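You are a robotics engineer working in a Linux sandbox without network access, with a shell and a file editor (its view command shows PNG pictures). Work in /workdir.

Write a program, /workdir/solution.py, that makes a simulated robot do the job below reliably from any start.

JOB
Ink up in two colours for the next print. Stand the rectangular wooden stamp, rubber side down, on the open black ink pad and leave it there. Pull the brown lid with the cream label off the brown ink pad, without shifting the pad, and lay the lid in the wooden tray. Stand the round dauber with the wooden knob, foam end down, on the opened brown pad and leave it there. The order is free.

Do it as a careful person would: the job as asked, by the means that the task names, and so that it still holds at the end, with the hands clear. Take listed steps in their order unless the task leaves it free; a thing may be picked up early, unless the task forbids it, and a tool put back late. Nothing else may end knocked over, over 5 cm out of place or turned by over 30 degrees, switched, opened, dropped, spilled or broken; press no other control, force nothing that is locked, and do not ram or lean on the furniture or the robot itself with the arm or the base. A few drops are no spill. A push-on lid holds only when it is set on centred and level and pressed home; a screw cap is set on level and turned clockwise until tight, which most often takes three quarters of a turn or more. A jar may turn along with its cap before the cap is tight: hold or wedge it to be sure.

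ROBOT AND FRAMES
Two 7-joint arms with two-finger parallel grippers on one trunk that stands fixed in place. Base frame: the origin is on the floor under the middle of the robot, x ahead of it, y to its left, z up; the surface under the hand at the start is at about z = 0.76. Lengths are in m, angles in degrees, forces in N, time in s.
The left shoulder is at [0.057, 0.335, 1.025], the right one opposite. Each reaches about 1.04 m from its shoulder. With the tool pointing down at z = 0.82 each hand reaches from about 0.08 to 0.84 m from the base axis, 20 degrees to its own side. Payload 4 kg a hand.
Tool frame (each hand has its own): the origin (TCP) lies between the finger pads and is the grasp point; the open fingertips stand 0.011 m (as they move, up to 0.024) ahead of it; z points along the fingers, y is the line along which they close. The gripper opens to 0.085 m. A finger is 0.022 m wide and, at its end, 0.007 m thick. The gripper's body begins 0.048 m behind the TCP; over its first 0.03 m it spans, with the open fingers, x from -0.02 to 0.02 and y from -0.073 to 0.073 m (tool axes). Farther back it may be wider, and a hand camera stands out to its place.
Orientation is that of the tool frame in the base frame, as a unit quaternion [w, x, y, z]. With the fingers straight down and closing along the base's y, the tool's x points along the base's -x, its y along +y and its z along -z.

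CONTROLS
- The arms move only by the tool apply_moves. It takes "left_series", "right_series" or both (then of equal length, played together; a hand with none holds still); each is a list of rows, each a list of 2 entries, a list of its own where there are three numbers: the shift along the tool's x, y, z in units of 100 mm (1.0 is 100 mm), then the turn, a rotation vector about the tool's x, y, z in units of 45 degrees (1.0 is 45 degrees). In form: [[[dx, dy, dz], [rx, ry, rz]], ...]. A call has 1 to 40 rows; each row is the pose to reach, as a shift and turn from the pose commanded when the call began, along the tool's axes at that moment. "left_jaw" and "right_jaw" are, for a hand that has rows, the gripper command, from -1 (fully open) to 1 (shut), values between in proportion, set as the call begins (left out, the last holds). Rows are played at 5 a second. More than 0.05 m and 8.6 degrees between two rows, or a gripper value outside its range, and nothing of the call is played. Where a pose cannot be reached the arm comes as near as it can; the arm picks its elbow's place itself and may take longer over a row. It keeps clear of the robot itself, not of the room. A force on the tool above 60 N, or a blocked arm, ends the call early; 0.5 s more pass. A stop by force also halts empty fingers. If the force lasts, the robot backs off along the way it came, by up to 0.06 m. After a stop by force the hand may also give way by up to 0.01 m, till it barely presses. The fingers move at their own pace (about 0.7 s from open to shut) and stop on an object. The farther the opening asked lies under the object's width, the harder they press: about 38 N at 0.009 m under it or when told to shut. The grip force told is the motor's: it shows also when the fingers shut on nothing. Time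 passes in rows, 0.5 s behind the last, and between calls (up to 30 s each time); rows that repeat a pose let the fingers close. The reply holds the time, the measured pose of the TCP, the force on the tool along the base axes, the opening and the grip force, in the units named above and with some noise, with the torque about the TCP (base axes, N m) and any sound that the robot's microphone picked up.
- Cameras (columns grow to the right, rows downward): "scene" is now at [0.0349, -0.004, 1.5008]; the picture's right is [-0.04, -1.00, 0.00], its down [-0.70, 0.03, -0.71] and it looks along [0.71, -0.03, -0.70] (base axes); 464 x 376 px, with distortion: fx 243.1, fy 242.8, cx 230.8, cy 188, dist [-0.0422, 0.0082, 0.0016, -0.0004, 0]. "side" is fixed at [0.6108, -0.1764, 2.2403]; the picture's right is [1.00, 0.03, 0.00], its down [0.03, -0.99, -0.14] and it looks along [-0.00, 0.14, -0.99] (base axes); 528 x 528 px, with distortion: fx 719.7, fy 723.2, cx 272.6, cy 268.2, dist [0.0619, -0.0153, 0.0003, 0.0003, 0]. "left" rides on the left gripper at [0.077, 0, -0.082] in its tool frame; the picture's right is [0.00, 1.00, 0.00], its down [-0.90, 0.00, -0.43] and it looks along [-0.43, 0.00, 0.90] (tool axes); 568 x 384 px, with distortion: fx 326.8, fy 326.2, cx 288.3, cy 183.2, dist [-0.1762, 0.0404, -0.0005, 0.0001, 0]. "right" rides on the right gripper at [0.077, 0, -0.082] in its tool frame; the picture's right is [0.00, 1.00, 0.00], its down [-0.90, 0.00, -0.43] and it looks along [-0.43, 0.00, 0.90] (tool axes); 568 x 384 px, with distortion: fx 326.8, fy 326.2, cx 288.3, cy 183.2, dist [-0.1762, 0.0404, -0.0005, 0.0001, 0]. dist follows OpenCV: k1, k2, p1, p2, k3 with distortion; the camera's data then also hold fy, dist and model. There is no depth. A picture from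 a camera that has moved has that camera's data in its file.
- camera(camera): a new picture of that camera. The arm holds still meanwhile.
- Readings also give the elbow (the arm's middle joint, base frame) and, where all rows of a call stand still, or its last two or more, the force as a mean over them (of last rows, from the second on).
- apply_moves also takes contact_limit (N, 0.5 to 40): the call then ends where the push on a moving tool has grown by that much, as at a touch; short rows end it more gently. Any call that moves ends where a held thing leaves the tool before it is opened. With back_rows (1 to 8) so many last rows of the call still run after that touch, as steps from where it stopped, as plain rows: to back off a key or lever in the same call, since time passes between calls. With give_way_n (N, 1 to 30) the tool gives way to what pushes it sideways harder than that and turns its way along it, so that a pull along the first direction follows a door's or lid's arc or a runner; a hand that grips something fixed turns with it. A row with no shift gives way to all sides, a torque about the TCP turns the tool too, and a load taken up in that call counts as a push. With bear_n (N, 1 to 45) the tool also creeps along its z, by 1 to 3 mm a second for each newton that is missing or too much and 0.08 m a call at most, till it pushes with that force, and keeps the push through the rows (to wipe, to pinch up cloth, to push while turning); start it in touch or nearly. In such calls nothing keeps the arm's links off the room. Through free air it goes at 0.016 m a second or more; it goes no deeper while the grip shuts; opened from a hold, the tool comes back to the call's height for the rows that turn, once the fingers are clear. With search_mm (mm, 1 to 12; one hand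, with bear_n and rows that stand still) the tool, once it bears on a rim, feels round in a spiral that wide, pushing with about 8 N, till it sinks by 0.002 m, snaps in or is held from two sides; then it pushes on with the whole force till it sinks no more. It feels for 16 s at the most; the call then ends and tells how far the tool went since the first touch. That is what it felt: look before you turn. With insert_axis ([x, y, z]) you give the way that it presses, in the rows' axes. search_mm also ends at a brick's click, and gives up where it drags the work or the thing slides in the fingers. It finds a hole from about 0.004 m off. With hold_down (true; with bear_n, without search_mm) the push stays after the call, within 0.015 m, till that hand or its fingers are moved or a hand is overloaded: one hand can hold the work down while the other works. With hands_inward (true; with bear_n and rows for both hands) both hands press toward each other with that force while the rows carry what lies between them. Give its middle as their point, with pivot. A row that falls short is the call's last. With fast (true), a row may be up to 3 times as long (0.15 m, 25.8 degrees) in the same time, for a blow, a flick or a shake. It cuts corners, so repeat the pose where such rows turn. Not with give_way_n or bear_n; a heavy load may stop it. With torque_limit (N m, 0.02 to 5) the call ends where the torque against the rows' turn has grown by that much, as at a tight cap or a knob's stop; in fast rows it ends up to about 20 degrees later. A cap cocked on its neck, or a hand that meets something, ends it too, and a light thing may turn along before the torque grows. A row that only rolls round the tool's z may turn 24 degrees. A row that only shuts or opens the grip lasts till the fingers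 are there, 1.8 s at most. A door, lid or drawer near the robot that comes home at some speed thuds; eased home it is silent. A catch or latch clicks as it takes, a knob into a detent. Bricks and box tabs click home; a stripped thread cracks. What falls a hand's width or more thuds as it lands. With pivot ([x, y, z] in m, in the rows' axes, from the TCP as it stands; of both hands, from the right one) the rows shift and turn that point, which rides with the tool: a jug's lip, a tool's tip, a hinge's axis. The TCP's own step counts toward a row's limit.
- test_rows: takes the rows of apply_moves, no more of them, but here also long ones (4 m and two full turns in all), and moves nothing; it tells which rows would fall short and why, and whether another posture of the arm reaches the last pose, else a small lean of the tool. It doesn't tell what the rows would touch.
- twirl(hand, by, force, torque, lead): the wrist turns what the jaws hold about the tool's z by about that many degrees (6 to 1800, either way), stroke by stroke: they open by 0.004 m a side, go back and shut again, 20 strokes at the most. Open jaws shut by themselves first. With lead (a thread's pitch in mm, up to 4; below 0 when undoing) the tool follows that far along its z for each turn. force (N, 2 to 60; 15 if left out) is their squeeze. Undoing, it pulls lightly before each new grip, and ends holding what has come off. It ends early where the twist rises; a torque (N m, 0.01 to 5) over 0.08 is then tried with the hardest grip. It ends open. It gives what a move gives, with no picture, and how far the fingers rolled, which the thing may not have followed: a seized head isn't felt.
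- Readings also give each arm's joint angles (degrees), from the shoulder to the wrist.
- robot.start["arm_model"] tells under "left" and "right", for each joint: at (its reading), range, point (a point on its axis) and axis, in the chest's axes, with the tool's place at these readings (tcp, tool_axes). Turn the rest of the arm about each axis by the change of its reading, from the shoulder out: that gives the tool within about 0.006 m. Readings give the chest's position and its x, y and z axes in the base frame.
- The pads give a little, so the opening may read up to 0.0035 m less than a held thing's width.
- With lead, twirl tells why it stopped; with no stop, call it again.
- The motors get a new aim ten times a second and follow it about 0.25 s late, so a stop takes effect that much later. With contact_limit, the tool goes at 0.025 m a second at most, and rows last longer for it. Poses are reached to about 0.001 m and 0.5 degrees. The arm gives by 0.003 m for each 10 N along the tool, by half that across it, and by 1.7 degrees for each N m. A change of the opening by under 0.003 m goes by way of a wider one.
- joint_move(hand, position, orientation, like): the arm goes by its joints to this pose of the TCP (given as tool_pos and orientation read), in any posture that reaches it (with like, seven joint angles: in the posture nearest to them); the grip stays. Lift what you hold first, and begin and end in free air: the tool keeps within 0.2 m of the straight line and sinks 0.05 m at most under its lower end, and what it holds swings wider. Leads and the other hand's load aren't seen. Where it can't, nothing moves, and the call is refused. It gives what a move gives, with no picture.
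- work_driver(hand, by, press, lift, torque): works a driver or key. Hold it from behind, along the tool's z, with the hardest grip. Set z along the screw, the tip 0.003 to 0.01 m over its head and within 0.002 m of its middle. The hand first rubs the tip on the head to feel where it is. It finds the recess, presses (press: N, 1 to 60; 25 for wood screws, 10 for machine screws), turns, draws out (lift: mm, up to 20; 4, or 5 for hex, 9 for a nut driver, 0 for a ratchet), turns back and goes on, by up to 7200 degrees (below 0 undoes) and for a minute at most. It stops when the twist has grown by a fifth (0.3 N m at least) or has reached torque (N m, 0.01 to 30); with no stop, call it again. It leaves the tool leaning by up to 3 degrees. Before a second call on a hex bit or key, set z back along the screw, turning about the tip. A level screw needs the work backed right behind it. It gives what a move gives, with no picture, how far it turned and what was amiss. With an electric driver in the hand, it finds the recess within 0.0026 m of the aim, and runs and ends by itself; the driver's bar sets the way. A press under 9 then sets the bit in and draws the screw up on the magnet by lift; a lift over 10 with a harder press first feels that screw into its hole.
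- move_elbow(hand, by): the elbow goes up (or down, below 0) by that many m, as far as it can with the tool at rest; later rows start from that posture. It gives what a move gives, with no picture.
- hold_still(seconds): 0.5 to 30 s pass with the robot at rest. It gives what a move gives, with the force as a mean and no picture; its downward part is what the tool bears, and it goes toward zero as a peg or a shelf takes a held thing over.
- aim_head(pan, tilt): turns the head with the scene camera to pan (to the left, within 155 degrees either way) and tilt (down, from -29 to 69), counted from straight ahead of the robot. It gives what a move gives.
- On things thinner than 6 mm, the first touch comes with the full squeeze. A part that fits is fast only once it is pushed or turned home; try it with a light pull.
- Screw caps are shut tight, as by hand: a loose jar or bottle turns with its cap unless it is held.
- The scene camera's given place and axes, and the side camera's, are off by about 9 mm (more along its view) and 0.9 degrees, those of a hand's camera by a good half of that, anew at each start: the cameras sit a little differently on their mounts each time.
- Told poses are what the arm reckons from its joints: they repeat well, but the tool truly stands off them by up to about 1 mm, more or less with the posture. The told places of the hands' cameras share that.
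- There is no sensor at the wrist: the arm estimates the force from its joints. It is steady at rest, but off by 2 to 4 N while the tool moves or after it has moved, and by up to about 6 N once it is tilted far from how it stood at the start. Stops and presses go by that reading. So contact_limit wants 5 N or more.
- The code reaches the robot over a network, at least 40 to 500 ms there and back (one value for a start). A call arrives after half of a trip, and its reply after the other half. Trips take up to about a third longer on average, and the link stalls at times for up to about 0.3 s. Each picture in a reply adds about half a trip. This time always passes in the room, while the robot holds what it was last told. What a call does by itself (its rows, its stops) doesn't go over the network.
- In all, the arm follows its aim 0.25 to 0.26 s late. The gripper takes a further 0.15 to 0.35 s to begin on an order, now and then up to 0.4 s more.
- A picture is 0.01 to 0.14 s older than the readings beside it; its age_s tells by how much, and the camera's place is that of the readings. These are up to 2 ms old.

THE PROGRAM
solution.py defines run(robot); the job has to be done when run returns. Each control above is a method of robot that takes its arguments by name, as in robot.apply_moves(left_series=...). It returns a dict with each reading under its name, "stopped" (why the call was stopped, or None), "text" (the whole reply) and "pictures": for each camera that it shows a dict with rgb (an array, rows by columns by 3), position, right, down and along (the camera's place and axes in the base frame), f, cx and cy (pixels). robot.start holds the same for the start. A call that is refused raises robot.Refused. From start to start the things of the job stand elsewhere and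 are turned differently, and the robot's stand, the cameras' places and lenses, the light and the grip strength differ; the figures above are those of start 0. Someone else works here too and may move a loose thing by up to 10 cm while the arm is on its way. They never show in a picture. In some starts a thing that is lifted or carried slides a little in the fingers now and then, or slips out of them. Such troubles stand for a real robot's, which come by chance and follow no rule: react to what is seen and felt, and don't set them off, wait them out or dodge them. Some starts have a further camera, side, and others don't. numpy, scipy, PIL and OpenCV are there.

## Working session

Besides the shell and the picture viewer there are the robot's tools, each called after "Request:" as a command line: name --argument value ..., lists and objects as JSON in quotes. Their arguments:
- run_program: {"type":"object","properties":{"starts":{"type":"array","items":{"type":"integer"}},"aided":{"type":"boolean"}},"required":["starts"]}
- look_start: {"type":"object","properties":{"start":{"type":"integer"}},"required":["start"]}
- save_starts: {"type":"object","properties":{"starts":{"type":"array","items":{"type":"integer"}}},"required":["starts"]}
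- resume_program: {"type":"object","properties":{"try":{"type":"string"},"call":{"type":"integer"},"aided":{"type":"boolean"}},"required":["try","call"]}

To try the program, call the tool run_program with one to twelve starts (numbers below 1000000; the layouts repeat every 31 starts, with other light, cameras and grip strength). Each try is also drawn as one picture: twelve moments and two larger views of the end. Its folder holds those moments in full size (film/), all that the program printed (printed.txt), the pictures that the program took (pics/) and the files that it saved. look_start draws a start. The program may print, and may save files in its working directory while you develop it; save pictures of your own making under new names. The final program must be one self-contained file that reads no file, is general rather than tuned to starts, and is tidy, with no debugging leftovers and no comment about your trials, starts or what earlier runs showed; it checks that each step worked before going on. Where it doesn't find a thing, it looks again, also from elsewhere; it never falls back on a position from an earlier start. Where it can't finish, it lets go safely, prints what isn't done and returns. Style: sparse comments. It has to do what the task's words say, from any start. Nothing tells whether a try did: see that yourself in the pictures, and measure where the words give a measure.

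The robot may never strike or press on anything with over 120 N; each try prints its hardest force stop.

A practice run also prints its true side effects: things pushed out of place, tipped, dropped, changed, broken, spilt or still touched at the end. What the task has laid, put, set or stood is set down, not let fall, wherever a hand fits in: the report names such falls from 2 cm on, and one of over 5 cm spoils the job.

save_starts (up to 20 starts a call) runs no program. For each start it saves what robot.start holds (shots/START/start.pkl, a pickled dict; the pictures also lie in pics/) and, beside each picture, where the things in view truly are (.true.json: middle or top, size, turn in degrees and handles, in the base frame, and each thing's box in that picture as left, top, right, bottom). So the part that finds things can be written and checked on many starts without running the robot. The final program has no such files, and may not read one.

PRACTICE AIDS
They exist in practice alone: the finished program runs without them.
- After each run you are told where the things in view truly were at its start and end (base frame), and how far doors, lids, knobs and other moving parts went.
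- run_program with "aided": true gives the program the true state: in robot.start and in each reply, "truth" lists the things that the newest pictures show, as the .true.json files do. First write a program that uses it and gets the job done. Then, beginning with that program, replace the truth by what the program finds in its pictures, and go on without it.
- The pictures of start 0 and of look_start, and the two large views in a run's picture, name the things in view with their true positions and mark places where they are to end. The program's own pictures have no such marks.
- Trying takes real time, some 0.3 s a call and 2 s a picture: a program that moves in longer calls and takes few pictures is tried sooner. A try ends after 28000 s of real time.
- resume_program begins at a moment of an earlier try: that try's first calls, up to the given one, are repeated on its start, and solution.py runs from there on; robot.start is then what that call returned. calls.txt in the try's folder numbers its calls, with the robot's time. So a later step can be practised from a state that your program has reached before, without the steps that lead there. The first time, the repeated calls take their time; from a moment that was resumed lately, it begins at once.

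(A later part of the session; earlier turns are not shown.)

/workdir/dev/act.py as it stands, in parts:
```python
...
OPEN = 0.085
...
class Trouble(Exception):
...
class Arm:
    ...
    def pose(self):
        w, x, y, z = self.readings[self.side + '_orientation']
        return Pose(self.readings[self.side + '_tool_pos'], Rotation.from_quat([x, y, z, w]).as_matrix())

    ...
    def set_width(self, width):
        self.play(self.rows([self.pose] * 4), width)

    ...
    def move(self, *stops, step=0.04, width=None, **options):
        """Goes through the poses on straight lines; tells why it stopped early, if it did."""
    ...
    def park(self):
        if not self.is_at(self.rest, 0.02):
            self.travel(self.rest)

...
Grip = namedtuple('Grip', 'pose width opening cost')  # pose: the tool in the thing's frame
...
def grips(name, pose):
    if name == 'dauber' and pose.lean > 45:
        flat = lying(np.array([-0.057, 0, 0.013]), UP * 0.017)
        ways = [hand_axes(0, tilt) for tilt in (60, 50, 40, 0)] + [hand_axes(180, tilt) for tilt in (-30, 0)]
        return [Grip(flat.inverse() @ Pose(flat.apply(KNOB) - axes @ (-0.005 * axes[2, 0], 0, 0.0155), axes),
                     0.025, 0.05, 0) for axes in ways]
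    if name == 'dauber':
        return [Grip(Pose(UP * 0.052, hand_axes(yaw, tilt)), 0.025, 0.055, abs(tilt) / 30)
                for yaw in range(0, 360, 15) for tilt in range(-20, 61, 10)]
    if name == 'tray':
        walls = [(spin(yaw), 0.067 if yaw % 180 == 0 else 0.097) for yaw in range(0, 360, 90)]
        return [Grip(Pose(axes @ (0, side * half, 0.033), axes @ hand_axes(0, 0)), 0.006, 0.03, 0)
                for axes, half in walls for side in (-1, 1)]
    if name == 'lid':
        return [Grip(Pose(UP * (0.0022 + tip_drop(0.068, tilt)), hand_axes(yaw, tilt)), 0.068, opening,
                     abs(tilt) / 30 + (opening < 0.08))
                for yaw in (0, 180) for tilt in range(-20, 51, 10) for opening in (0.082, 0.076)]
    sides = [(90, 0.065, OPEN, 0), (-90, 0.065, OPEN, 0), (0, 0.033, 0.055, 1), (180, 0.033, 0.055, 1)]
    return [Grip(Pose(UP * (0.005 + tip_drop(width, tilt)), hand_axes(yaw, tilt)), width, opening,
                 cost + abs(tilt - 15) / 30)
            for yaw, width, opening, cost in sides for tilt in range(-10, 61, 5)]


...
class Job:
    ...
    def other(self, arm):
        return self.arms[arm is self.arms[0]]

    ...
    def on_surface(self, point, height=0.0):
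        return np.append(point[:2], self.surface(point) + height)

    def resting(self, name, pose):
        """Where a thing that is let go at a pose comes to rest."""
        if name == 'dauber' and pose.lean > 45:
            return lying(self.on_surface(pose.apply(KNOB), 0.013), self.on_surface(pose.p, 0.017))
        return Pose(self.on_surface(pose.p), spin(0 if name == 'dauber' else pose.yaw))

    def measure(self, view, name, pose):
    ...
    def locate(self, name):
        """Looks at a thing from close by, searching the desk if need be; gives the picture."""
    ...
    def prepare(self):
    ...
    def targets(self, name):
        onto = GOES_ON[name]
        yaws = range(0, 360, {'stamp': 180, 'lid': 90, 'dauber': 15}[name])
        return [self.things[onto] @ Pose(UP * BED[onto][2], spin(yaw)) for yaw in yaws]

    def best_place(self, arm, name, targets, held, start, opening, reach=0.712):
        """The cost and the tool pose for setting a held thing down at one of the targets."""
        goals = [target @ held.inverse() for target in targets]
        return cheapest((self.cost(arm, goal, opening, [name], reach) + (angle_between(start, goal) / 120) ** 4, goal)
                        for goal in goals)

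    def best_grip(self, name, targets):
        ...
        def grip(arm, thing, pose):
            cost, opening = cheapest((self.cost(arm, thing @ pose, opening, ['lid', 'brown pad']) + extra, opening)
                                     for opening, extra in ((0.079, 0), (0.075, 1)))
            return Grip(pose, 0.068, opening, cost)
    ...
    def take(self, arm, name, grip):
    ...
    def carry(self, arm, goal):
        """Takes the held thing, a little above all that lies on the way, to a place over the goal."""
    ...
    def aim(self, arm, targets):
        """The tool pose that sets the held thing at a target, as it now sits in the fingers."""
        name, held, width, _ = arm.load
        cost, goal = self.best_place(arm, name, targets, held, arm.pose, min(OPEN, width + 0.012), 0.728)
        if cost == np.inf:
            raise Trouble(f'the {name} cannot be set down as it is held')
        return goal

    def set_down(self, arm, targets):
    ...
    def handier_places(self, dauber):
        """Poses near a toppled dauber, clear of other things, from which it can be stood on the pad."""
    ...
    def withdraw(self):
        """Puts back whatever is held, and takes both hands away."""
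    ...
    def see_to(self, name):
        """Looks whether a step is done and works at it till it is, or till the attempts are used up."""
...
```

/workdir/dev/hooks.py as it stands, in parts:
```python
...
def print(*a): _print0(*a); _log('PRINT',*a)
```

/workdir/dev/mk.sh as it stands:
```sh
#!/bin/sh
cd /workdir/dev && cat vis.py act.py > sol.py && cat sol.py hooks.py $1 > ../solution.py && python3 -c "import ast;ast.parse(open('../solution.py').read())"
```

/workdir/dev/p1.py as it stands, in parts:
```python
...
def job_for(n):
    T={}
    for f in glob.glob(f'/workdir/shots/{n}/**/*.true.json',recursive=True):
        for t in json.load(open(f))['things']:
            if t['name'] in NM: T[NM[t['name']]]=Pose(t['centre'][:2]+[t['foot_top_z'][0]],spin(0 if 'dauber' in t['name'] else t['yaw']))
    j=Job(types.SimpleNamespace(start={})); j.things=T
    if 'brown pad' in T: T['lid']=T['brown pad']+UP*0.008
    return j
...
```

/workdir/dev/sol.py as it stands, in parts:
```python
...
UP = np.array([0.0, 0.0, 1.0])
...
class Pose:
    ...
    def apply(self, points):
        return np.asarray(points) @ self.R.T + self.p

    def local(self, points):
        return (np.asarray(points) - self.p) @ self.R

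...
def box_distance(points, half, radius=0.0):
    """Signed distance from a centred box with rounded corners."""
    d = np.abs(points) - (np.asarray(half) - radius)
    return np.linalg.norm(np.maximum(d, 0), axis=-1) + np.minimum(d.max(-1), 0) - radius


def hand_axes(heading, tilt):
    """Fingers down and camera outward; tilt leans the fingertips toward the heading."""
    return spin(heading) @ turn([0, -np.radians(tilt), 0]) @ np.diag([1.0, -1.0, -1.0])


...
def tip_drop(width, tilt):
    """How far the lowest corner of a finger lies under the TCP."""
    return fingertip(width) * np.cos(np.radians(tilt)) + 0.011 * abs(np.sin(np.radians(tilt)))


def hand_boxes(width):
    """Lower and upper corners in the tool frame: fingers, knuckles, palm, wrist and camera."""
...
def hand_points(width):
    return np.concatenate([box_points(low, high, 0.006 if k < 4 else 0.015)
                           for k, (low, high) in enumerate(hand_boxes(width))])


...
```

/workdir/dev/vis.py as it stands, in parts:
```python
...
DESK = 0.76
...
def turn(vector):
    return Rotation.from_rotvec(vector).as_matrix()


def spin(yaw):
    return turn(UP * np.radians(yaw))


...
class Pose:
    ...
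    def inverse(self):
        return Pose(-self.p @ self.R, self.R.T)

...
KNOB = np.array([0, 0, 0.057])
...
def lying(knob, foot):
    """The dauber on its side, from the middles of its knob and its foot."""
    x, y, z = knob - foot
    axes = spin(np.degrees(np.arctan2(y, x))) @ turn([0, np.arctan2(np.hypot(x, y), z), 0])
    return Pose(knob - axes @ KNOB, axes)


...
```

```bash
cd /workdir/dev; python3 - <<'E'
from sol import *
for tilt in (60,50,40):
    hold=Pose((-0.025,0,0.0013+tip_drop(0.067,tilt)),hand_axes(0,tilt))
    pull=Pose((0.034-0.025+(60-tilt)*0.0003,0,0.0024+0.008+tip_drop(0.067,tilt-60)),hand_axes(0,tilt-60))
    for wh,wp in ((0.068,0.079),(0.068,0.068),(0.079,0.068)):
      for up in (0,0.03):
        pts=hold.local((pull+UP*up).apply(hand_points(wp)))
        print(tilt,wh,wp,up,[round(box_distance(pts-b.mean(0),np.ptp(b,axis=0)/2).min()*1000,1) for b in hand_boxes(wh)[[0,1,4,5,6]]])
E
```

```text
60 0.068 0.079 0 [np.float64(3.1), np.float64(28.1), np.float64(47.9), np.float64(43.4), np.float64(9.4)]
60 0.068 0.079 0.03 [np.float64(22.0), np.float64(30.4), np.float64(54.1), np.float64(59.4), np.float64(8.7)]
60 0.068 0.068 0 [np.float64(3.1), np.float64(27.3), np.float64(47.9), np.float64(43.4), np.float64(9.4)]
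60 0.068 0.068 0.03 [np.float64(18.9), np.float64(30.0), np.float64(53.2), np.float64(59.4), np.float64(8.7)]
60 0.079 0.068 0 [np.float64(6.0), np.float64(30.1), np.float64(47.9), np.float64(43.4), np.float64(9.4)]
60 0.079 0.068 0.03 [np.float64(18.9), np.float64(33.0), np.float64(53.2), np.float64(59.4), np.float64(8.7)]
50 0.068 0.079 0 [np.float64(3.9), np.float64(31.1), np.float64(51.2), np.float64(46.6), np.float64(8.4)]
50 0.068 0.079 0.03 [np.float64(25.2), np.float64(27.9), np.float64(50.3), np.float64(60.3), np.float64(3.4)]
50 0.068 0.068 0 [np.float64(4.5), np.float64(30.0), np.float64(51.2), np.float64(46.6), np.float64(8.4)]
50 0.068 0.068 0.03 [np.float64(22.2), np.float64(26.8), np.float64(50.4), np.float64(60.3), np.float64(3.4)]
50 0.079 0.068 0 [np.float64(6.9), np.float64(32.3), np.float64(51.2), np.float64(46.6), np.float64(8.4)]
50 0.079 0.068 0.03 [np.float64(22.2), np.float64(29.3), np.float64(50.4), np.float64(60.3), np.float64(3.4)]
40 0.068 0.079 0 [np.float64(8.2), np.float64(30.6), np.float64(52.2), np.float64(49.7), np.float64(10.0)]
40 0.068 0.079 0.03 [np.float64(27.5), np.float64(26.2), np.float64(44.9), np.float64(57.4), np.float64(5.1)]
40 0.068 0.068 0 [np.float64(5.3), np.float64(30.6), np.float64(52.2), np.float64(49.7), np.float64(10.0)]
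40 0.068 0.068 0.03 [np.float64(24.5), np.float64(24.2), np.float64(45.0), np.float64(57.4), np.float64(5.1)]
40 0.079 0.068 0 [np.float64(6.9), np.float64(33.6), np.float64(52.2), np.float64(49.7), np.float64(10.0)]
40 0.079 0.068 0.03 [np.float64(24.5), np.float64(26.0), np.float64(45.0), np.float64(57.4), np.float64(5.1)]
```

Request:
run_program --starts '[12,24,11,8]'

```text
start 12: the program ran to its end; ended at 330 s after 186 calls; force stops 0; side effects: none; picture: runs/015_start12/film.png
truly, at the start (base frame, m): wooden stamp middle [0.765, 0.183, 0.776], turned -90.0 degrees; black ink pad middle [0.809, -0.009, 0.771], turned -74.0 degrees; sepia ink pad middle [0.54, 0.0, 0.768], turned 0.0 degrees; tray for finished cards middle [0.474, 0.148, 0.772], turned -18.0 degrees; ink dauber middle [0.465, -0.326, 0.795], turned -43.0 degrees; ink pad lid middle [0.54, 0.0, 0.775], turned 0.0 degrees; white tag middle [0.69, -0.46, 0.76], turned -96.0 degrees; ink pad lid middle [0.764, -0.128, 0.766], turned -4.0 degrees; square acrylic block middle [0.702, -0.021, 0.77], turned -77.0 degrees; long lettering stamp middle [0.702, -0.021, 0.764], turned 103.0 degrees; heat tool switch middle [0.81, -0.471, 0.82], slid to 0.0 (shut 0.0, open 0.012); heat tool middle [0.81, -0.458, 0.788], turned -90.0 degrees
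truly, at the end (base frame, m): wooden stamp middle [0.809, -0.01, 0.792], turned -74.0 degrees; black ink pad middle [0.809, -0.009, 0.771], turned -74.0 degrees; sepia ink pad middle [0.537, 0.003, 0.768], turned 0.0 degrees; tray for finished cards middle [0.48, 0.17, 0.772], turned -18.0 degrees; ink dauber middle [0.537, 0.003, 0.812], turned -13.0 degrees; white tag middle [0.69, -0.46, 0.76], turned -96.0 degrees; ink pad lid middle [0.48, 0.17, 0.771], turned -19.0 degrees; heat tool cord middle [0.612, -0.646, 0.765]; kraft backing card middle [0.685, -0.6, 0.76], turned -86.0 degrees; heat tool switch middle [0.81, -0.471, 0.82], slid to 0.0 (shut 0.0, open 0.012); heat tool middle [0.81, -0.458, 0.788], turned -90.0 degrees
truly, parts that move: heat tool switch slides from 0 (shut) to 12 (open) mm: 0 at the start, 0 to 0 on the way, 0 at the end
stamp: the stamp cannot be set down as it is held
All three steps are done.

start 24: the program ran to its end; ended at 390 s after 179 calls; force stops 0; side effects: none; picture: runs/015_start24/film.png
truly, at the start (base frame, m): wooden stamp middle [0.765, 0.183, 0.776], turned -90.0 degrees; black ink pad middle [0.809, -0.009, 0.771], turned -74.0 degrees; sepia ink pad middle [0.54, 0.0, 0.768], turned 0.0 degrees; tray for finished cards middle [0.567, 0.137, 0.772], turned -178.0 degrees; ink dauber middle [0.458, -0.094, 0.795], turned 21.0 degrees; pink ledger card middle [0.766, 0.183, 0.763], turned -82.0 degrees; ink pad lid middle [0.54, 0.0, 0.775], turned 0.0 degrees; scrap paper sheet middle [0.806, 0.222, 0.763], its own corners [[0.672, 0.369, 0.763], [0.715, 0.046, 0.763], [0.939, 0.076, 0.763], [0.896, 0.399, 0.763]], 100% lying open; square acrylic block middle [0.702,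 -0.022, 0.77], turned -77.0 degrees; ink pad lid middle [0.764, -0.128, 0.766], turned -4.0 degrees; long lettering stamp middle [0.702, -0.022, 0.764], turned 103.0 degrees; craft mat middle [0.899, 0.216, 0.761], turned -90.0 degrees; white tag middle [0.69, -0.46, 0.76], turned -96.0 degrees; 11 Janvier 1896 date stamp middle [0.894, 0.434, 0.769], turned -80.0 degrees; No 7 number stamp middle [0.891, 0.478, 0.769], turned -80.0 degrees; Fevrier month stamp middle [0.917, 0.428, 0.769], turned -80.0 degrees
truly, at the end (base frame, m): wooden stamp middle [0.808, -0.01, 0.792], turned -74.0 degrees; black ink pad middle [0.809, -0.009, 0.771], turned -74.0 degrees; sepia ink pad middle [0.539, 0.002, 0.768], turned 0.0 degrees; tray for finished cards middle [0.567, 0.161, 0.772], turned -178.0 degrees; ink dauber middle [0.539, 0.002, 0.812], turned 21.0 degrees; white tag middle [0.69, -0.46, 0.76], turned -96.0 degrees; heat tool cord middle [0.612, -0.646, 0.765]; ink pad lid middle [0.553, 0.163, 0.771], turned 0.0 degrees; kraft backing card middle [0.685, -0.6, 0.76], turned -86.0 degrees; heat tool middle [0.81, -0.458, 0.788], turned -90.0 degrees
stamp: the stamp slipped out of the fingers
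All three steps are done.

start 11: the program ran to its end; ended at 296 s after 163 calls; force stops 0; side effects: none; picture: runs/015_start11/film.png
truly, at the start (base frame, m): wooden stamp middle [0.765, 0.183, 0.776], turned -90.0 degrees; black ink pad middle [0.809, -0.009, 0.771], turned -74.0 degrees; sepia ink pad middle [0.54, 0.0, 0.768], turned 0.0 degrees; tray for finished cards middle [0.515, 0.177, 0.772], turned 48.0 degrees; ink dauber middle [0.535, -0.362, 0.795], turned 47.0 degrees; white tag middle [0.69, -0.46, 0.76], turned -96.0 degrees; ink pad lid middle [0.54, 0.0, 0.775], turned 0.0 degrees; ink pad lid middle [0.764, -0.128, 0.766], turned -4.0 degrees; pink ledger card middle [0.765, 0.183, 0.763], turned -82.0 degrees; scrap paper sheet middle [0.805, 0.223, 0.763], its own corners [[0.672, 0.369, 0.763], [0.715, 0.046, 0.763], [0.939, 0.076, 0.763], [0.896, 0.399, 0.763]], 100% lying open; square acrylic block middle [0.702, -0.021, 0.77], turned -77.0 degrees; heat tool middle [0.81, -0.458, 0.788], turned -90.0 degrees; long lettering stamp middle [0.702, -0.021, 0.764], turned 103.0 degrees; long acrylic block middle [0.87, -0.25, 0.765], turned -6.0 degrees; kraft backing card middle [0.685, -0.6, 0.76], turned -86.0 degrees; heat tool cord middle [0.612, -0.646, 0.765]
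truly, at the end (base frame, m): wooden stamp middle [0.809, -0.009, 0.792], turned -73.0 degrees; black ink pad middle [0.809, -0.009, 0.771], turned -74.0 degrees; sepia ink pad middle [0.538, 0.001, 0.768], turned 0.0 degrees; tray for finished cards middle [0.515, 0.203, 0.772], turned 48.0 degrees; ink dauber middle [0.537, 0.001, 0.812], turned 77.0 degrees; ink pad lid middle [0.515, 0.203, 0.771], turned -42.0 degrees; white tag middle [0.69, -0.46, 0.76], turned -96.0 degrees; heat tool cord middle [0.612, -0.646, 0.765]; kraft backing card middle [0.685, -0.6, 0.76], turned -86.0 degrees; heat tool middle [0.81, -0.458, 0.788], turned -90.0 degrees
All three steps are done.

start 8: the program ran to its end; ended at 283 s after 153 calls; force stops 0; side effects: none; picture: runs/015_start8/film.png
truly, at the start (base frame, m): wooden stamp middle [0.815, 0.183, 0.776], turned -90.0 degrees; black ink pad middle [0.859, -0.009, 0.771], turned -74.0 degrees; sepia ink pad middle [0.59, 0.0, 0.768], turned 0.0 degrees; tray for finished cards middle [0.543, 0.181, 0.772], turned 106.0 degrees; ink dauber middle [0.455, -0.221, 0.795], turned 105.0 degrees; ink pad lid middle [0.59, 0.0, 0.775], turned 0.0 degrees; pink ledger card middle [0.816, 0.183, 0.763], turned -82.0 degrees; white tag middle [0.74, -0.46, 0.76], turned -96.0 degrees; square acrylic block middle [0.752, -0.022, 0.77], turned -77.0 degrees; long lettering stamp middle [0.752, -0.022, 0.764], turned 103.0 degrees; scrap paper sheet middle [0.856, 0.222, 0.763], its own corners [[0.722, 0.369, 0.763], [0.765, 0.046, 0.763], [0.989, 0.076, 0.763], [0.946, 0.399, 0.763]], 100% lying open
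truly, at the end (base frame, m): wooden stamp middle [0.86, -0.01, 0.792], turned -74.0 degrees; black ink pad middle [0.86, -0.009, 0.771], turned -74.0 degrees; sepia ink pad middle [0.588, 0.003, 0.768], turned 0.0 degrees; tray for finished cards middle [0.543, 0.181, 0.772], turned 106.0 degrees; ink dauber middle [0.587, 0.003, 0.812], turned 121.0 degrees; ink pad lid middle [0.538, 0.178, 0.771], turned 15.0 degrees; white tag middle [0.74, -0.46, 0.76], turned -96.0 degrees; heat tool cord middle [0.662, -0.646, 0.765]; kraft backing card middle [0.735, -0.6, 0.76], turned -86.0 degrees; heat tool switch middle [0.86, -0.471, 0.82], slid to 0.0 (shut 0.0, open 0.012); heat tool middle [0.86, -0.458, 0.788], turned -90.0 degrees
truly, parts that move: heat tool switch slides from 0 (shut) to 12 (open) mm: 0 at the start, 0 to 0 on the way, 0 at the end
All three steps are done.
```

```bash
cd /workdir/dev; cat > sh.sh <<'E'
#!/bin/sh
# sh.sh run from to : log excerpt
sed -n "/$2/,/$3/p" /workdir/runs/$1/log.txt | sed -E 's/np.float64//g; s/([0-9]\.[0-9]{4})[0-9]*/\1/g; s/q\[[^]]*\]//; s/<[a-z_<>]*//; s/stopped in row [0-9]+ \([a-z ]*\): //' | head -${4:-40} | cut -c1-${5:-140}
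E
chmod +x sh.sh; ./sh.sh 015_start12 "GRIP shifted" "SPOT.*tray.*target" 34; echo; ./sh.sh 015_start24 "SPOT.*stamp.*confirm" "PLACED stamp True" 48; echo;  ./sh.sh 015_start12 "SPOT.*stamp.*confirm" "PRINT" 14
```

```text
GRIP shifted tray [0.473, 0.1734, 0.7645] y-18.3 l0.0
  set_width l t185 [0.494, 0.2365, 0.8431] y-18 t0 F[-0.3, -0.2, -0.1] w0.042 g0.1   
  withdraw l t187 [0.4944, 0.2365, 0.9299] y-18 t0 F[0.6, -1.7, -0.7] w0.042 g0.1   
  travel l t190 [0.4808, 0.4201, 1.0202] y-0 t20 F[1.1, -0.2, -0.7] w0.0853 g0.0   
  travel l t193 [0.4924, 0.0339, 0.8746] y-35 t25 F[0.2, -1.6, 0.0] w0.0853 g0.1   
SPOT 31 lid True [0.5391, 0.0001, 0.7686] y-0.3 l0.0 [1.0, 1.0] look_close
PLACED lid False [0.1173, -0.1438, 0.0041] y18.0 l0.0
  travel l t195 [0.4093, 0.1979, 0.9703] y-21 t25 F[2.9, -0.5, -1.0] w0.0853 g0.0   
SPOT 32 tray True [0.4788, 0.1702, 0.7645] y-18.6 l0.0 [0.96] look_close
  travel l t199 [0.4792, 0.4213, 1.0202] y0 t20 F[1.7, -1.8, -0.4] w0.0853 g0.2   
  hold_pad r t200 [0.4814, -0.4199, 1.0189] y0 t20 F[-1.2, 0.6, 1.8] w0.0853 g0.2   
  swing r t206 [0.4886, 0.0002, 0.929] y-1 t60 F[-2.5, -1.3, 1.3] w0.0853 g0.0   
  hold_pad r t207 [0.4949, 0.0001, 0.8393] y0 t60 F[-1.2, -0.9, 0.2] w0.0792 g0.0   
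SPOT 33 lid True [0.5409, 0.0015, 0.7689] y-0.1 l0.0 [1.0, 1.0] confirm
  reach_round r t209 [0.5161, 0.0009, 0.8149] y0 t60 F[-1.2, -0.6, -0.9] w0.0792 g0.0   
  lower r t211 [0.5158, 0.002, 0.7795] y-1 t60 F[-0.7, 0.7, 1.7] w0.0792 g0.1   
SPOT 34 lid True [0.5418, 0.0021, 0.7672] y0.0 l0.0 [0.9, 0.9] confirm
  set_width r t213 [0.5157, 0.0019, 0.7797] y-1 t60 F[-1.8, 0.4, 1.8] w0.0692 g8.1   
  set_width r t215 [0.5157, 0.0019, 0.7798] y-1 t60 F[-1.5, 0.3, 2.3] w0.0692 g20.5   
GRIP hold right [-0.025, 0.0, 0.0194] y0.0 l120.0 [0.068, 0.079, 0.166]
  travel l t219 [0.5504, 0.0018, 0.8417] y0 t0 F[0.2, -2.1, 0.8] w0.0792 g0.1   
SPOT 35 lid True [0.5399, 0.0018, 0.7667] y-0.2 l0.0 [1.0, 1.0] confirm
  reach_round l t220 [0.5494, 0.0013, 0.821] y-0 t0 F[-0.9, -0.7, -1.0] w0.0792 g0.0   
  lower l t222 [0.5495, 0.0018, 0.7871] y-0 t0 F[1.4, -1.1, 0.1] w0.0792 g0.1   
  set_width l t224 [0.5492, 0.0016, 0.7866] y-0 t0 F[0.0, 0.0, 0.4] w0.0692 g21.3   
LOAD 36 lid True [-0.01, -0.0009, 0.02] [0.5392, 0.0024, 0.7666] y-0.2 l0.7 [1.0]
GRIP lid left [0.009, 0.0, 0.0195] y0.0 l180.0 [0.068, 0.079, 0.142]
  press_down r t226 [0.5161, 0.0023, 0.7793] y-1 t61 F[-4.8, -2.2, 17.9] w0.0692 g20.6   
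  pull_lid l t227 [0.5496, 0.0023, 0.7864] y-0 t0 F[4.4, -0.2, -5.3] w0.0692 g20.3   
  pull_lid l t228 [0.5492, 0.0034, 0.7867] y-0 t0 F[3.6, -1.2, -10.5] w0.0692 g20.4   
  pull_lid l t229 [0.5491, 0.0037, 0.7868] y-0 t0 F[3.7, 0.1, -14.2] w0.0692 g21.0   
  pull_lid l t230 [0.5485, 0.0042, 0.7887] y-0 t0 F[3.9, -0.4, -16.2] w0.0692 g20.3   ['heard: pop']
  pull_lid r t232 [0.5155, 0.0019, 0.7779] y-1 t60 F[-3.1, -0.2, 1.1] w0.0796 g0.1   
  set_width r t233 [0.5156, 0.002, 0.7779] y-1 t60 F[-3.7, -0.6, 2.0] w0.0796 g0.1   

SPOT 17 stamp True [0.7661, 0.1833, 0.7629] y-90.0 l0.0 [1.0, 1.0] confirm
  reach_round l t105 [0.766, 0.184, 0.8237] y0 t35 F[-0.4, 1.0, 0.7] w0.0851 g0.1   
  lower l t108 [0.7662, 0.1837, 0.7885] y-0 t35 F[-1.2, 2.1, -0.1] w0.0851 g0.1   
  set_width l t110 [0.7661, 0.1834, 0.789] y-0 t35 F[0.2, 1.6, 0.9] w0.0661 g23.9   
LOAD 18 stamp True [-0.0145, -0.0003, 0.022] [0.7667, 0.1836, 0.7627] y-89.9 l0.3 [0.99]
GRIP stamp left [0.0, 0.0, 0.0257] y90.0 l145.0 [0.065, 0.085, 0.667]
  carry l t113 [0.7661, 0.1837, 0.8221] y-0 t35 F[-1.3, 3.2, 0.6] w0.0 g19.3  the held thing left the tool; the commanded pose is now the me
PRINT stamp: the stamp slipped out of the fingers
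  set_width l t115 [0.766, 0.1837, 0.8219] y-0 t35 F[-1.4, 3.1, 0.4] w0.0122 g0.1   
  withdraw l t118 [0.7655, 0.1836, 0.9298] y-0 t35 F[-1.2, 2.6, -0.2] w0.0122 g0.2   
  travel l t122 [0.4807, 0.42, 1.0205] y-0 t20 F[-1.9, 1.3, 0.1] w0.0847 g0.2   
  travel l t126 [0.7112, 0.1967, 0.8747] y-12 t25 F[-1.1, 0.6, -0.2] w0.0847 g0.0   
SPOT 19 stamp True [0.7922, 0.1819, 0.7618] y78.9 l0.0 [0.31, 0.43, 1.0, 1.0] look_close
PLACED stamp False [-0.187, 0.0389, -0.0002] y152.1 l0.0
  travel l t129 [0.7568, 0.0156, 0.8753] y-24 t25 F[-1.4, 1.1, -0.3] w0.0847 g0.0   
SPOT 20 black pad True [0.8089, -0.0087, 0.762] y-73.4 l0.0 [1.0] look_close
  travel l t133 [0.7927, 0.1823, 0.8433] y-11 t35 F[-0.4, 1.0, -1.2] w0.0851 g0.0   
SPOT 21 stamp True [0.7933, 0.1818, 0.7629] y78.6 l0.0 [1.0, 1.0] confirm
  reach_round l t135 [0.7935, 0.1811, 0.8226] y-11 t35 F[-0.9, 1.5, 0.8] w0.0847 g0.0   
  lower l t138 [0.793, 0.1826, 0.7885] y-11 t35 F[-1.4, 1.3, 0.1] w0.0847 g0.1   
  set_width l t140 [0.7932, 0.1827, 0.7887] y-11 t35 F[-1.0, 1.5, -0.4] w0.0665 g23.7   
LOAD 22 stamp True [-0.014, -0.0003, 0.0206] [0.7936, 0.183, 0.7638] y78.7 l3.3 [0.98]
GRIP stamp left [0.0, 0.0, 0.0257] y-90.0 l145.0 [0.065, 0.085, 0.667]
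  carry l t143 [0.7932, 0.1821, 0.8233] y-11 t35 F[-0.1, 3.4, -2.2] w0.0665 g23.3   
  carry l t146 [0.7435, -0.028, 0.8201] y15 t38 F[-0.4, 1.5, -0.9] w0.0665 g23.9   
LOAD 23 stamp True [-0.014, -0.0003, 0.0205] [0.7447, -0.0266, 0.7953] y106.8 l0.4 [0.99]
SPOT 23 black pad True [0.8089, -0.0087, 0.762] y-73.4 l0.0 [0.79, 0.79, 0.38, 0.1, 0.0, 0.22] target_is_there
  carry l t149 [0.7435, -0.0279, 0.821] y15 t38 F[-0.9, 1.8, -0.7] w0.0665 g24.0   
  carry l t151 [0.8078, -0.0095, 0.8206] y15 t38 F[-2.1, 0.7, -0.1] w0.0665 g23.9   
LOAD 24 stamp True [-0.0141, -0.0001, 0.0201] [0.809, -0.0083, 0.7961] y106.5 l0.1 [0.98]
  carry l t153 [0.8076, -0.0097, 0.8207] y15 t38 F[-1.8, 0.5, -0.8] w0.0665 g23.8   
  carry l t154 [0.8076, -0.0097, 0.8207] y15 t38 F[-1.6, 0.7, -0.6] w0.0665 g23.7   
  lower l t156 [0.8077, -0.011, 0.8104] y16 t39 F[-0.4, 2.3, -0.9] w0.0665 g24.0   
  lower l t159 [0.8087, -0.0104, 0.8033] y15 t38 F[-0.7, 0.5, 1.6] w0.0661 g23.8  the force on the tool changed by as much as was asked; the
  set_width l t161 [0.8077, -0.0095, 0.8032] y15 t38 F[1.5, 0.0, -0.5] w0.0851 g0.1   
  let_go l t163 [0.8082, -0.0106, 0.8524] y15 t38 F[-0.5, 0.6, -1.1] w0.0851 g0.0   
  set_width l t165 [0.8081, -0.0108, 0.8529] y15 t38 F[0.2, 0.4, -0.5] w0.0851 g0.0   
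  withdraw l t167 [0.8086, -0.0115, 0.93] y15 t38 F[-0.4, 3.8, -0.4] w0.0851 g0.1   
  travel l t171 [0.4795, 0.4188, 1.0201] y0 t20 F[-1.4, -0.3, 0.6] w0.0851 g0.1   
  travel r t176 [0.7566, -0.0321, 0.8855] y23 t25 F[0.8, -1.6, 0.7] w0.0851 g0.1   
SPOT 25 stamp True [0.8095, -0.0095, 0.7793] y106.5 l0.0 [1.0, 1.0] look_close
SPOT 25 black pad True [0.8099, -0.0093, 0.762] y-73.5 l0.0 [1.0] is_placed
PLACED stamp True [0.0001, -0.0005, 0.0173] y180.0 l0.0

SPOT 17 stamp True [0.7646, 0.1832, 0.7611] y-90.4 l0.0 [1.0, 1.0] confirm
  reach_round l t88 [0.7643, 0.1835, 0.8226] y-0 t35 F[1.6, -3.0, 0.0] w0.0853 g0.0   
  lower l t91 [0.7647, 0.1823, 0.7865] y-1 t35 F[1.5, -4.2, 0.8] w0.0853 g0.0   
  set_width l t93 [0.7647, 0.1824, 0.7865] y-1 t35 F[0.8, -4.8, 0.1] w0.066 g21.0   
LOAD 18 stamp True [-0.0152, -0.0005, 0.0208] [0.7642, 0.183, 0.7608] y-90.5 l0.7 [0.94]
GRIP stamp left [0.0, 0.0, 0.0257] y90.0 l145.0 [0.065, 0.085, 0.667]
  carry l t94 [0.7639, 0.1833, 0.8223] y-1 t35 F[2.5, -1.8, 1.6] w0.066 g20.0   
  carry l t97 [0.7461, -0.0271, 0.8215] y16 t34 F[1.0, -2.0, 0.1] w0.066 g20.9   
LOAD 19 stamp True [-0.0141, -0.0001, 0.0251] [0.7484, -0.0261, 0.7928] y-74.1 l9.2 [1.0]
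SPOT 19 black pad True [0.8083, -0.0092, 0.762] y-73.7 l0.0 [0.93] target_is_there
PRINT stamp: the stamp cannot be set down as it is held
SPOT 22 stamp True [0.7648, 0.1826, 0.7615] y-90.6 l0.0 [1.0, 1.0] confirm
  reach_round l t124 [0.7652, 0.1828, 0.8226] y-0 t35 F[1.0, -2.4, 2.6] w0.0853 g0.1   
  lower l t126 [0.765, 0.1822, 0.7868] y-1 t35 F[2.1, -2.1, 1.2] w0.0853 g0.1   
```

```bash
cd /workdir/dev; python3 - <<'E'
a=open('act.py').read()
a=a.replace("""        return Pose(self.on_surface(pose.p), spin(0 if name == 'dauber' else pose.yaw))
""","""        foot = np.append(pose.p[:2], DESK) if name == 'tray' else self.on_surface(pose.p)
        return Pose(foot, spin(0 if name == 'dauber' else pose.yaw))
""")
a=a.replace("""        cost, goal = self.best_place(arm, name, targets, held, arm.pose, min(OPEN, width + 0.012), 0.728)
        if cost == np.inf:
            raise Trouble(f'the {name} cannot be set down as it is held')
        return goal
""","""        for lean in (0, 0.06, -0.06, 0.12, -0.12):
            eased = Pose(np.zeros(3), turn([0, lean, 0])) @ held
            cost, goal = self.best_place(arm, name, targets, eased, arm.pose, min(OPEN, width + 0.012), 0.728)
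            if cost < np.inf:
                return goal
        raise Trouble(f'the {name} cannot be set down as it is held')
""")
open('act.py','w').write(a)
E
./mk.sh; cat > p2.py <<'E'
from p1 import *
rng=np.random.default_rng(0); n=ok=rs=bad=0; T=[]
for it in range(60):
    k=rng.integers(31); j=job_for(k)
    if len(j.things)<6: continue
    j.things['lid']=j.things['tray']+UP*0.0045
    o=j.things['dauber'].p; p=o+(j.things['brown pad'].p-o)*rng.choice([0,0,rng.random()])+np.append(rng.normal(0,0.025,2),0)
    yaw=rng.uniform(0,360); half=spin(yaw)[:,0]*0.03
    th=j.things['dauber']=j.resting('dauber',lying(p+half,p-half)); n+=1
    pl=j.best_grip('dauber',j.targets('dauber'))
    if pl.cost<np.inf: ok+=1; T.append((round(pl.cost,1),pl.arm.side[0],round(180-(th@pl.grip.pose).lean))); continue
    t0=time.time(); places=j.handier_places(th); t1=time.time()-t0; pl=j.best_grip('dauber',places)
    if pl.cost<np.inf:
        goal=j.best_place(pl.arm,'dauber',places,pl.grip.pose.inverse(),th@pl.grip.pose,0.05)[1]; j.things['dauber']=goal@pl.grip.pose.inverse(); c=j.best_grip('dauber',j.targets('dauber')).cost
        rs+=1; print('restage',p[:2].round(2),round(yaw),round(pl.cost,1),round(c,1),round(t1,1))
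    else: bad+=1; print('BAD',k,p[:2].round(2),round(yaw),(p-j.things['brown pad'].p)[:2].round(3),th.lean)
print(n,ok,rs,bad); print(T)
E
python3 p2.py | sed 's/np.float64//g'
```

```text
BAD 26 [ 0.83 -0.3 ] 293 [ 0.235 -0.297] 94.01417569541103
restage [ 0.62 -0.16] 337 0.6 1.1 1.7
restage [ 0.45 -0.32] 222 0.8 1.2 1.6
BAD 30 [ 0.53 -0.01] 353 [-0.007  0.036] 94.01417569541103
restage [ 0.44 -0.26] 211 2.5 1.2 1.5
restage [ 0.58 -0.13] 26 5.2 1.1 0.8
restage [ 0.71 -0.37] 329 2.1 1.5 1.2
BAD 22 [ 0.74 -0.24] 41 [ 0.198 -0.235] 94.01417569541103
restage [ 0.74 -0.32] 276 1.5 1.6 1.1
BAD 9 [ 0.57 -0.04] 14 [ 0.033 -0.038] 94.01417569541103
60 50 6 4
[((1.7), 'r', 60), (1.2, 'r', 60), ((2.0), 'r', 60), (1.3, 'r', 60), (1.3, 'r', 60), (1.1, 'r', 60), (1.5, 'r', 30), (1.7, 'r', 60), (0.5, 'r', 30), ((1.7), 'l', 60), (0.4, 'r', 30), ((2.9), 'l', 40), (1.1, 'r', 50), (1.0, 'r', 60), ((2.2), 'r', 56), (1.5, 'r', 30), (1.7, 'r', 30), ((1.9), 'r', 60), ((2.0), 'r', 30), (0.4, 'r', 30), (1.5, 'r', 30), (1.3, 'r', 60), ((4.1), 'r', 66), (0.7, 'r', 30), ((0.6), 'r', 30), (2.1, 'r', 50), ((1.8), 'l', 60), (1.9, 'r', 30), ((3.2), 'r', 30), (1.7, 'r', 30), ((4.5), 'r', 46), (0.6, 'r', 30), (0.8, 'r', 30), ((2.3), 'l', 60), (1.8, 'r', 60), ((2.4), 'l', 60), (0.4, 'r', 30), (0.8, 'r', 60), (0.6, 'r', 30), (1.8, 'r', 40), (1.6, 'r', 30), ((2.1), 'r', 30), (0.4, 'r', 30), (0.4, 'r', 30), (1.6, 'r', 60), ((0.8), 'r', 30), ((2.5), 'l', 43), ((2.8), 'r', 30), (0.6, 'r', 60), (0.6, 'r', 30)]
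```

```bash
cd /workdir/dev; python3 - <<'E'
a=open('act.py').read()
old=a[a.index("        ways = [hand_axes(0, tilt)"):a.index("    if name == 'dauber':\n        return [Grip(Pose(UP * 0.052")]
new='''        ways = [(hand_axes(yaw + skew, tilt), abs(skew) / 10) for skew in (0, -30, 30)
                for yaw, tilt in ((0, 60), (0, 50), (0, 40), (0, 0), (180, 0), (180, -30), (180, 30))]
        return [Grip(flat.inverse() @ Pose(flat.apply(KNOB) - axes @ (-0.005 * axes[2, 0], 0, 0.0155), axes),
                     0.025, 0.05, cost) for axes, cost in ways]
'''
a=a.replace(old,new); open('act.py','w').write(a)
E
cat > x3.py <<'E'

CASES=[((0.6,-0.25),0),((0.55,-0.3),90),((0.5,-0.3),200),((0.7,-0.3),180),((0.55,-0.16),300),((0.72,-0.28),260)]
def run(robot):
    job=Job(robot); L,R=job.arms
    job.prepare(); job.see_to('lid')
    for xy,d in CASES:
        try:
            job.locate('dauber')
            target=Pose((*xy,DESK)); tg=[target@Pose((0,0,0),spin(y)) for y in range(0,360,30)]
            c,arm,grip=job.best_grip('dauber',tg); job.other(arm).park(); job.take(arm,'dauber',grip)
            g=job.aim(arm,tg); job.carry(arm,g)
            lean=Pose(g.p+UP*0.003,turn(spin(d+90)[:,0]*np.radians(-0 + 36))@g.R)
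            arm.move(lean+UP*0.02); arm.move(lean,step=0.01); arm.set_width(0.07); arm.load=None
            job.things['dauber']=target; job.withdraw()
            t=[t for t in robot.camera(camera='scene')['truth'] if t['name']=='ink dauber']
            print('CASE',xy,d,[(x['centre'],x['tilt']) for x in t])
            job.attempts['dauber']=2; job.see_to('dauber')
            t=[t for t in robot.camera(camera='scene')['truth'] if t['name'] in('ink dauber','sepia ink pad')]
            print(' ->',job.done,job.attempts['dauber']-2,[(x['centre'],x['tilt']) for x in t])
        except (Trouble,robot.Refused) as e:
            print('X',e); job.withdraw()
E
./mk.sh x3.py; python3 p2.py | sed 's/np.float64//g' | head -14 | cut -c1-200
```

```text
BAD 26 [ 0.83 -0.3 ] 293 [ 0.235 -0.297] 94.01417569541103
BAD 30 [ 0.53 -0.01] 353 [-0.007  0.036] 94.01417569541103
restage [ 0.58 -0.13] 26 4.3 1.1 1.8
restage [ 0.71 -0.37] 329 2.1 1.5 2.5
restage [ 0.74 -0.24] 41 4.5 1.3 2.6
restage [ 0.57 -0.04] 14 3.6 0.5 0.9
60 54 4 2
[((5.3), 'r', 40), ((1.7), 'r', 60), (1.2, 'r', 60), (4.2, 'r', 60), ((2.0), 'r', 60), (1.3, 'r', 60), (1.3, 'r', 60), (1.1, 'r', 60), (1.5, 'r', 30), (1.7, 'r', 60), (0.5, 'r', 30), ((1.7), 'l', 60),
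```

Request:
run_program --starts '[4]' --aided true

```text
start 4: the program ran to its end; ended at 1358 s after 745 calls; force stops 0; side effects: none; picture: runs/016_start4/film.png
truly, at the start (base frame, m): wooden stamp middle [0.765, 0.183, 0.776], turned -90.0 degrees; black ink pad middle [0.809, -0.009, 0.771], turned -74.0 degrees; sepia ink pad middle [0.54, 0.0, 0.768], turned 0.0 degrees; tray for finished cards middle [0.495, 0.215, 0.772], turned -25.0 degrees; ink dauber middle [0.473, -0.197, 0.795], turned 10.0 degrees; ink pad lid middle [0.54, 0.0, 0.775], turned 0.0 degrees; pink ledger card middle [0.766, 0.183, 0.763], turned -82.0 degrees; square acrylic block middle [0.702, -0.022, 0.77], turned -77.0 degrees; long lettering stamp middle [0.702, -0.022, 0.764], turned 103.0 degrees; scrap paper sheet middle [0.806, 0.222, 0.763], its own corners [[0.672, 0.369, 0.763], [0.715, 0.046, 0.763], [0.939, 0.076, 0.763], [0.896, 0.399, 0.763]], 100% lying open; ink pad lid middle [0.764, -0.128, 0.766], turned -4.0 degrees; white tag middle [0.69, -0.46, 0.76], turned -96.0 degrees
truly, at the end (base frame, m): wooden stamp middle [0.765, 0.183, 0.776], turned -90.0 degrees; black ink pad middle [0.809, -0.009, 0.771], turned -74.0 degrees; sepia ink pad middle [0.538, 0.003, 0.768], turned 0.0 degrees; tray for finished cards middle [0.495, 0.215, 0.772], turned -25.0 degrees; ink dauber middle [0.539, 0.009, 0.812], turned -100.0 degrees; ink pad lid middle [0.495, 0.214, 0.771], turned -25.0 degrees; square acrylic block middle [0.702, -0.022, 0.77], turned -77.0 degrees; long lettering stamp middle [0.702, -0.022, 0.764], turned 103.0 degrees; white tag middle [0.69, -0.46, 0.76], turned -96.0 degrees; pink ledger card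 middle [0.766, 0.183, 0.763], turned -82.0 degrees; ink pad lid middle [0.764, -0.128, 0.766], turned -4.0 degrees; heat tool cord middle [0.612, -0.646, 0.765]; kraft backing card middle [0.685, -0.6, 0.76], turned -86.0 degrees; heat tool switch middle [0.81, -0.471, 0.82], slid to 0.0 (shut 0.0, open 0.012); scrap paper sheet middle [0.806, 0.222, 0.763], its own corners [[0.672, 0.369, 0.763], [0.715, 0.046, 0.763], [0.939, 0.076, 0.763], [0.896, 0.399, 0.763]], 100% lying open; heat tool middle [0.81, -0.458, 0.788], turned -90.0 degrees
truly, parts that move: heat tool switch slides from 0 (shut) to 12 (open) mm: 0 at the start, 0 to 0 on the way, 0 at the end
CASE (0.6, -0.25) 0 [([0.617, -0.249, 0.775], 95)]
dauber: the hand was held up while carrying the dauber
dauber: the hand was held up while carrying the dauber
dauber: the hand was held up while carrying the dauber
 -> {'lid'} 4 [([0.538, 0.003, 0.768], 0), ([0.561, -0.245, 0.775], 95)]
CASE (0.55, -0.3) 90 [([0.549, -0.286, 0.775], 95)]
 -> {'lid', 'dauber'} 1 [([0.538, 0.003, 0.768], 0), ([0.538, 0.003, 0.812], 0)]
CASE (0.5, -0.3) 200 [([0.482, -0.307, 0.775], 95)]
dauber: the hand was held up while carrying the dauber
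dauber: the dauber slipped out of the fingers
dauber: the hand was held up while carrying the dauber
dauber: the hand was held up while carrying the dauber
 -> {'lid'} 4 [([0.538, 0.003, 0.768], 0), ([0.552, -0.222, 0.775], 95)]
CASE (0.7, -0.3) 180 [([0.717, -0.3, 0.795], 0)]
dauber: the dauber slipped out of the fingers
 -> {'lid', 'dauber'} 2 [([0.538, 0.003, 0.768], 0), ([0.536, 0.001, 0.812], 0)]
CASE (0.55, -0.16) 300 [([0.565, -0.185, 0.775], 95)]
dauber: the dauber slipped out of the fingers
dauber: the brown pad is not where it was
dauber: the dauber slipped out of the fingers
 -> {'lid', 'dauber'} 4 [([0.538, 0.003, 0.768], 0), ([0.535, 0.002, 0.812], 0)]
CASE (0.72, -0.28) 260 [([0.686, -0.293, 0.775], 95)]
 -> {'lid', 'dauber'} 1 [([0.538, 0.003, 0.768], 0), ([0.539, 0.009, 0.812], 0)]
```

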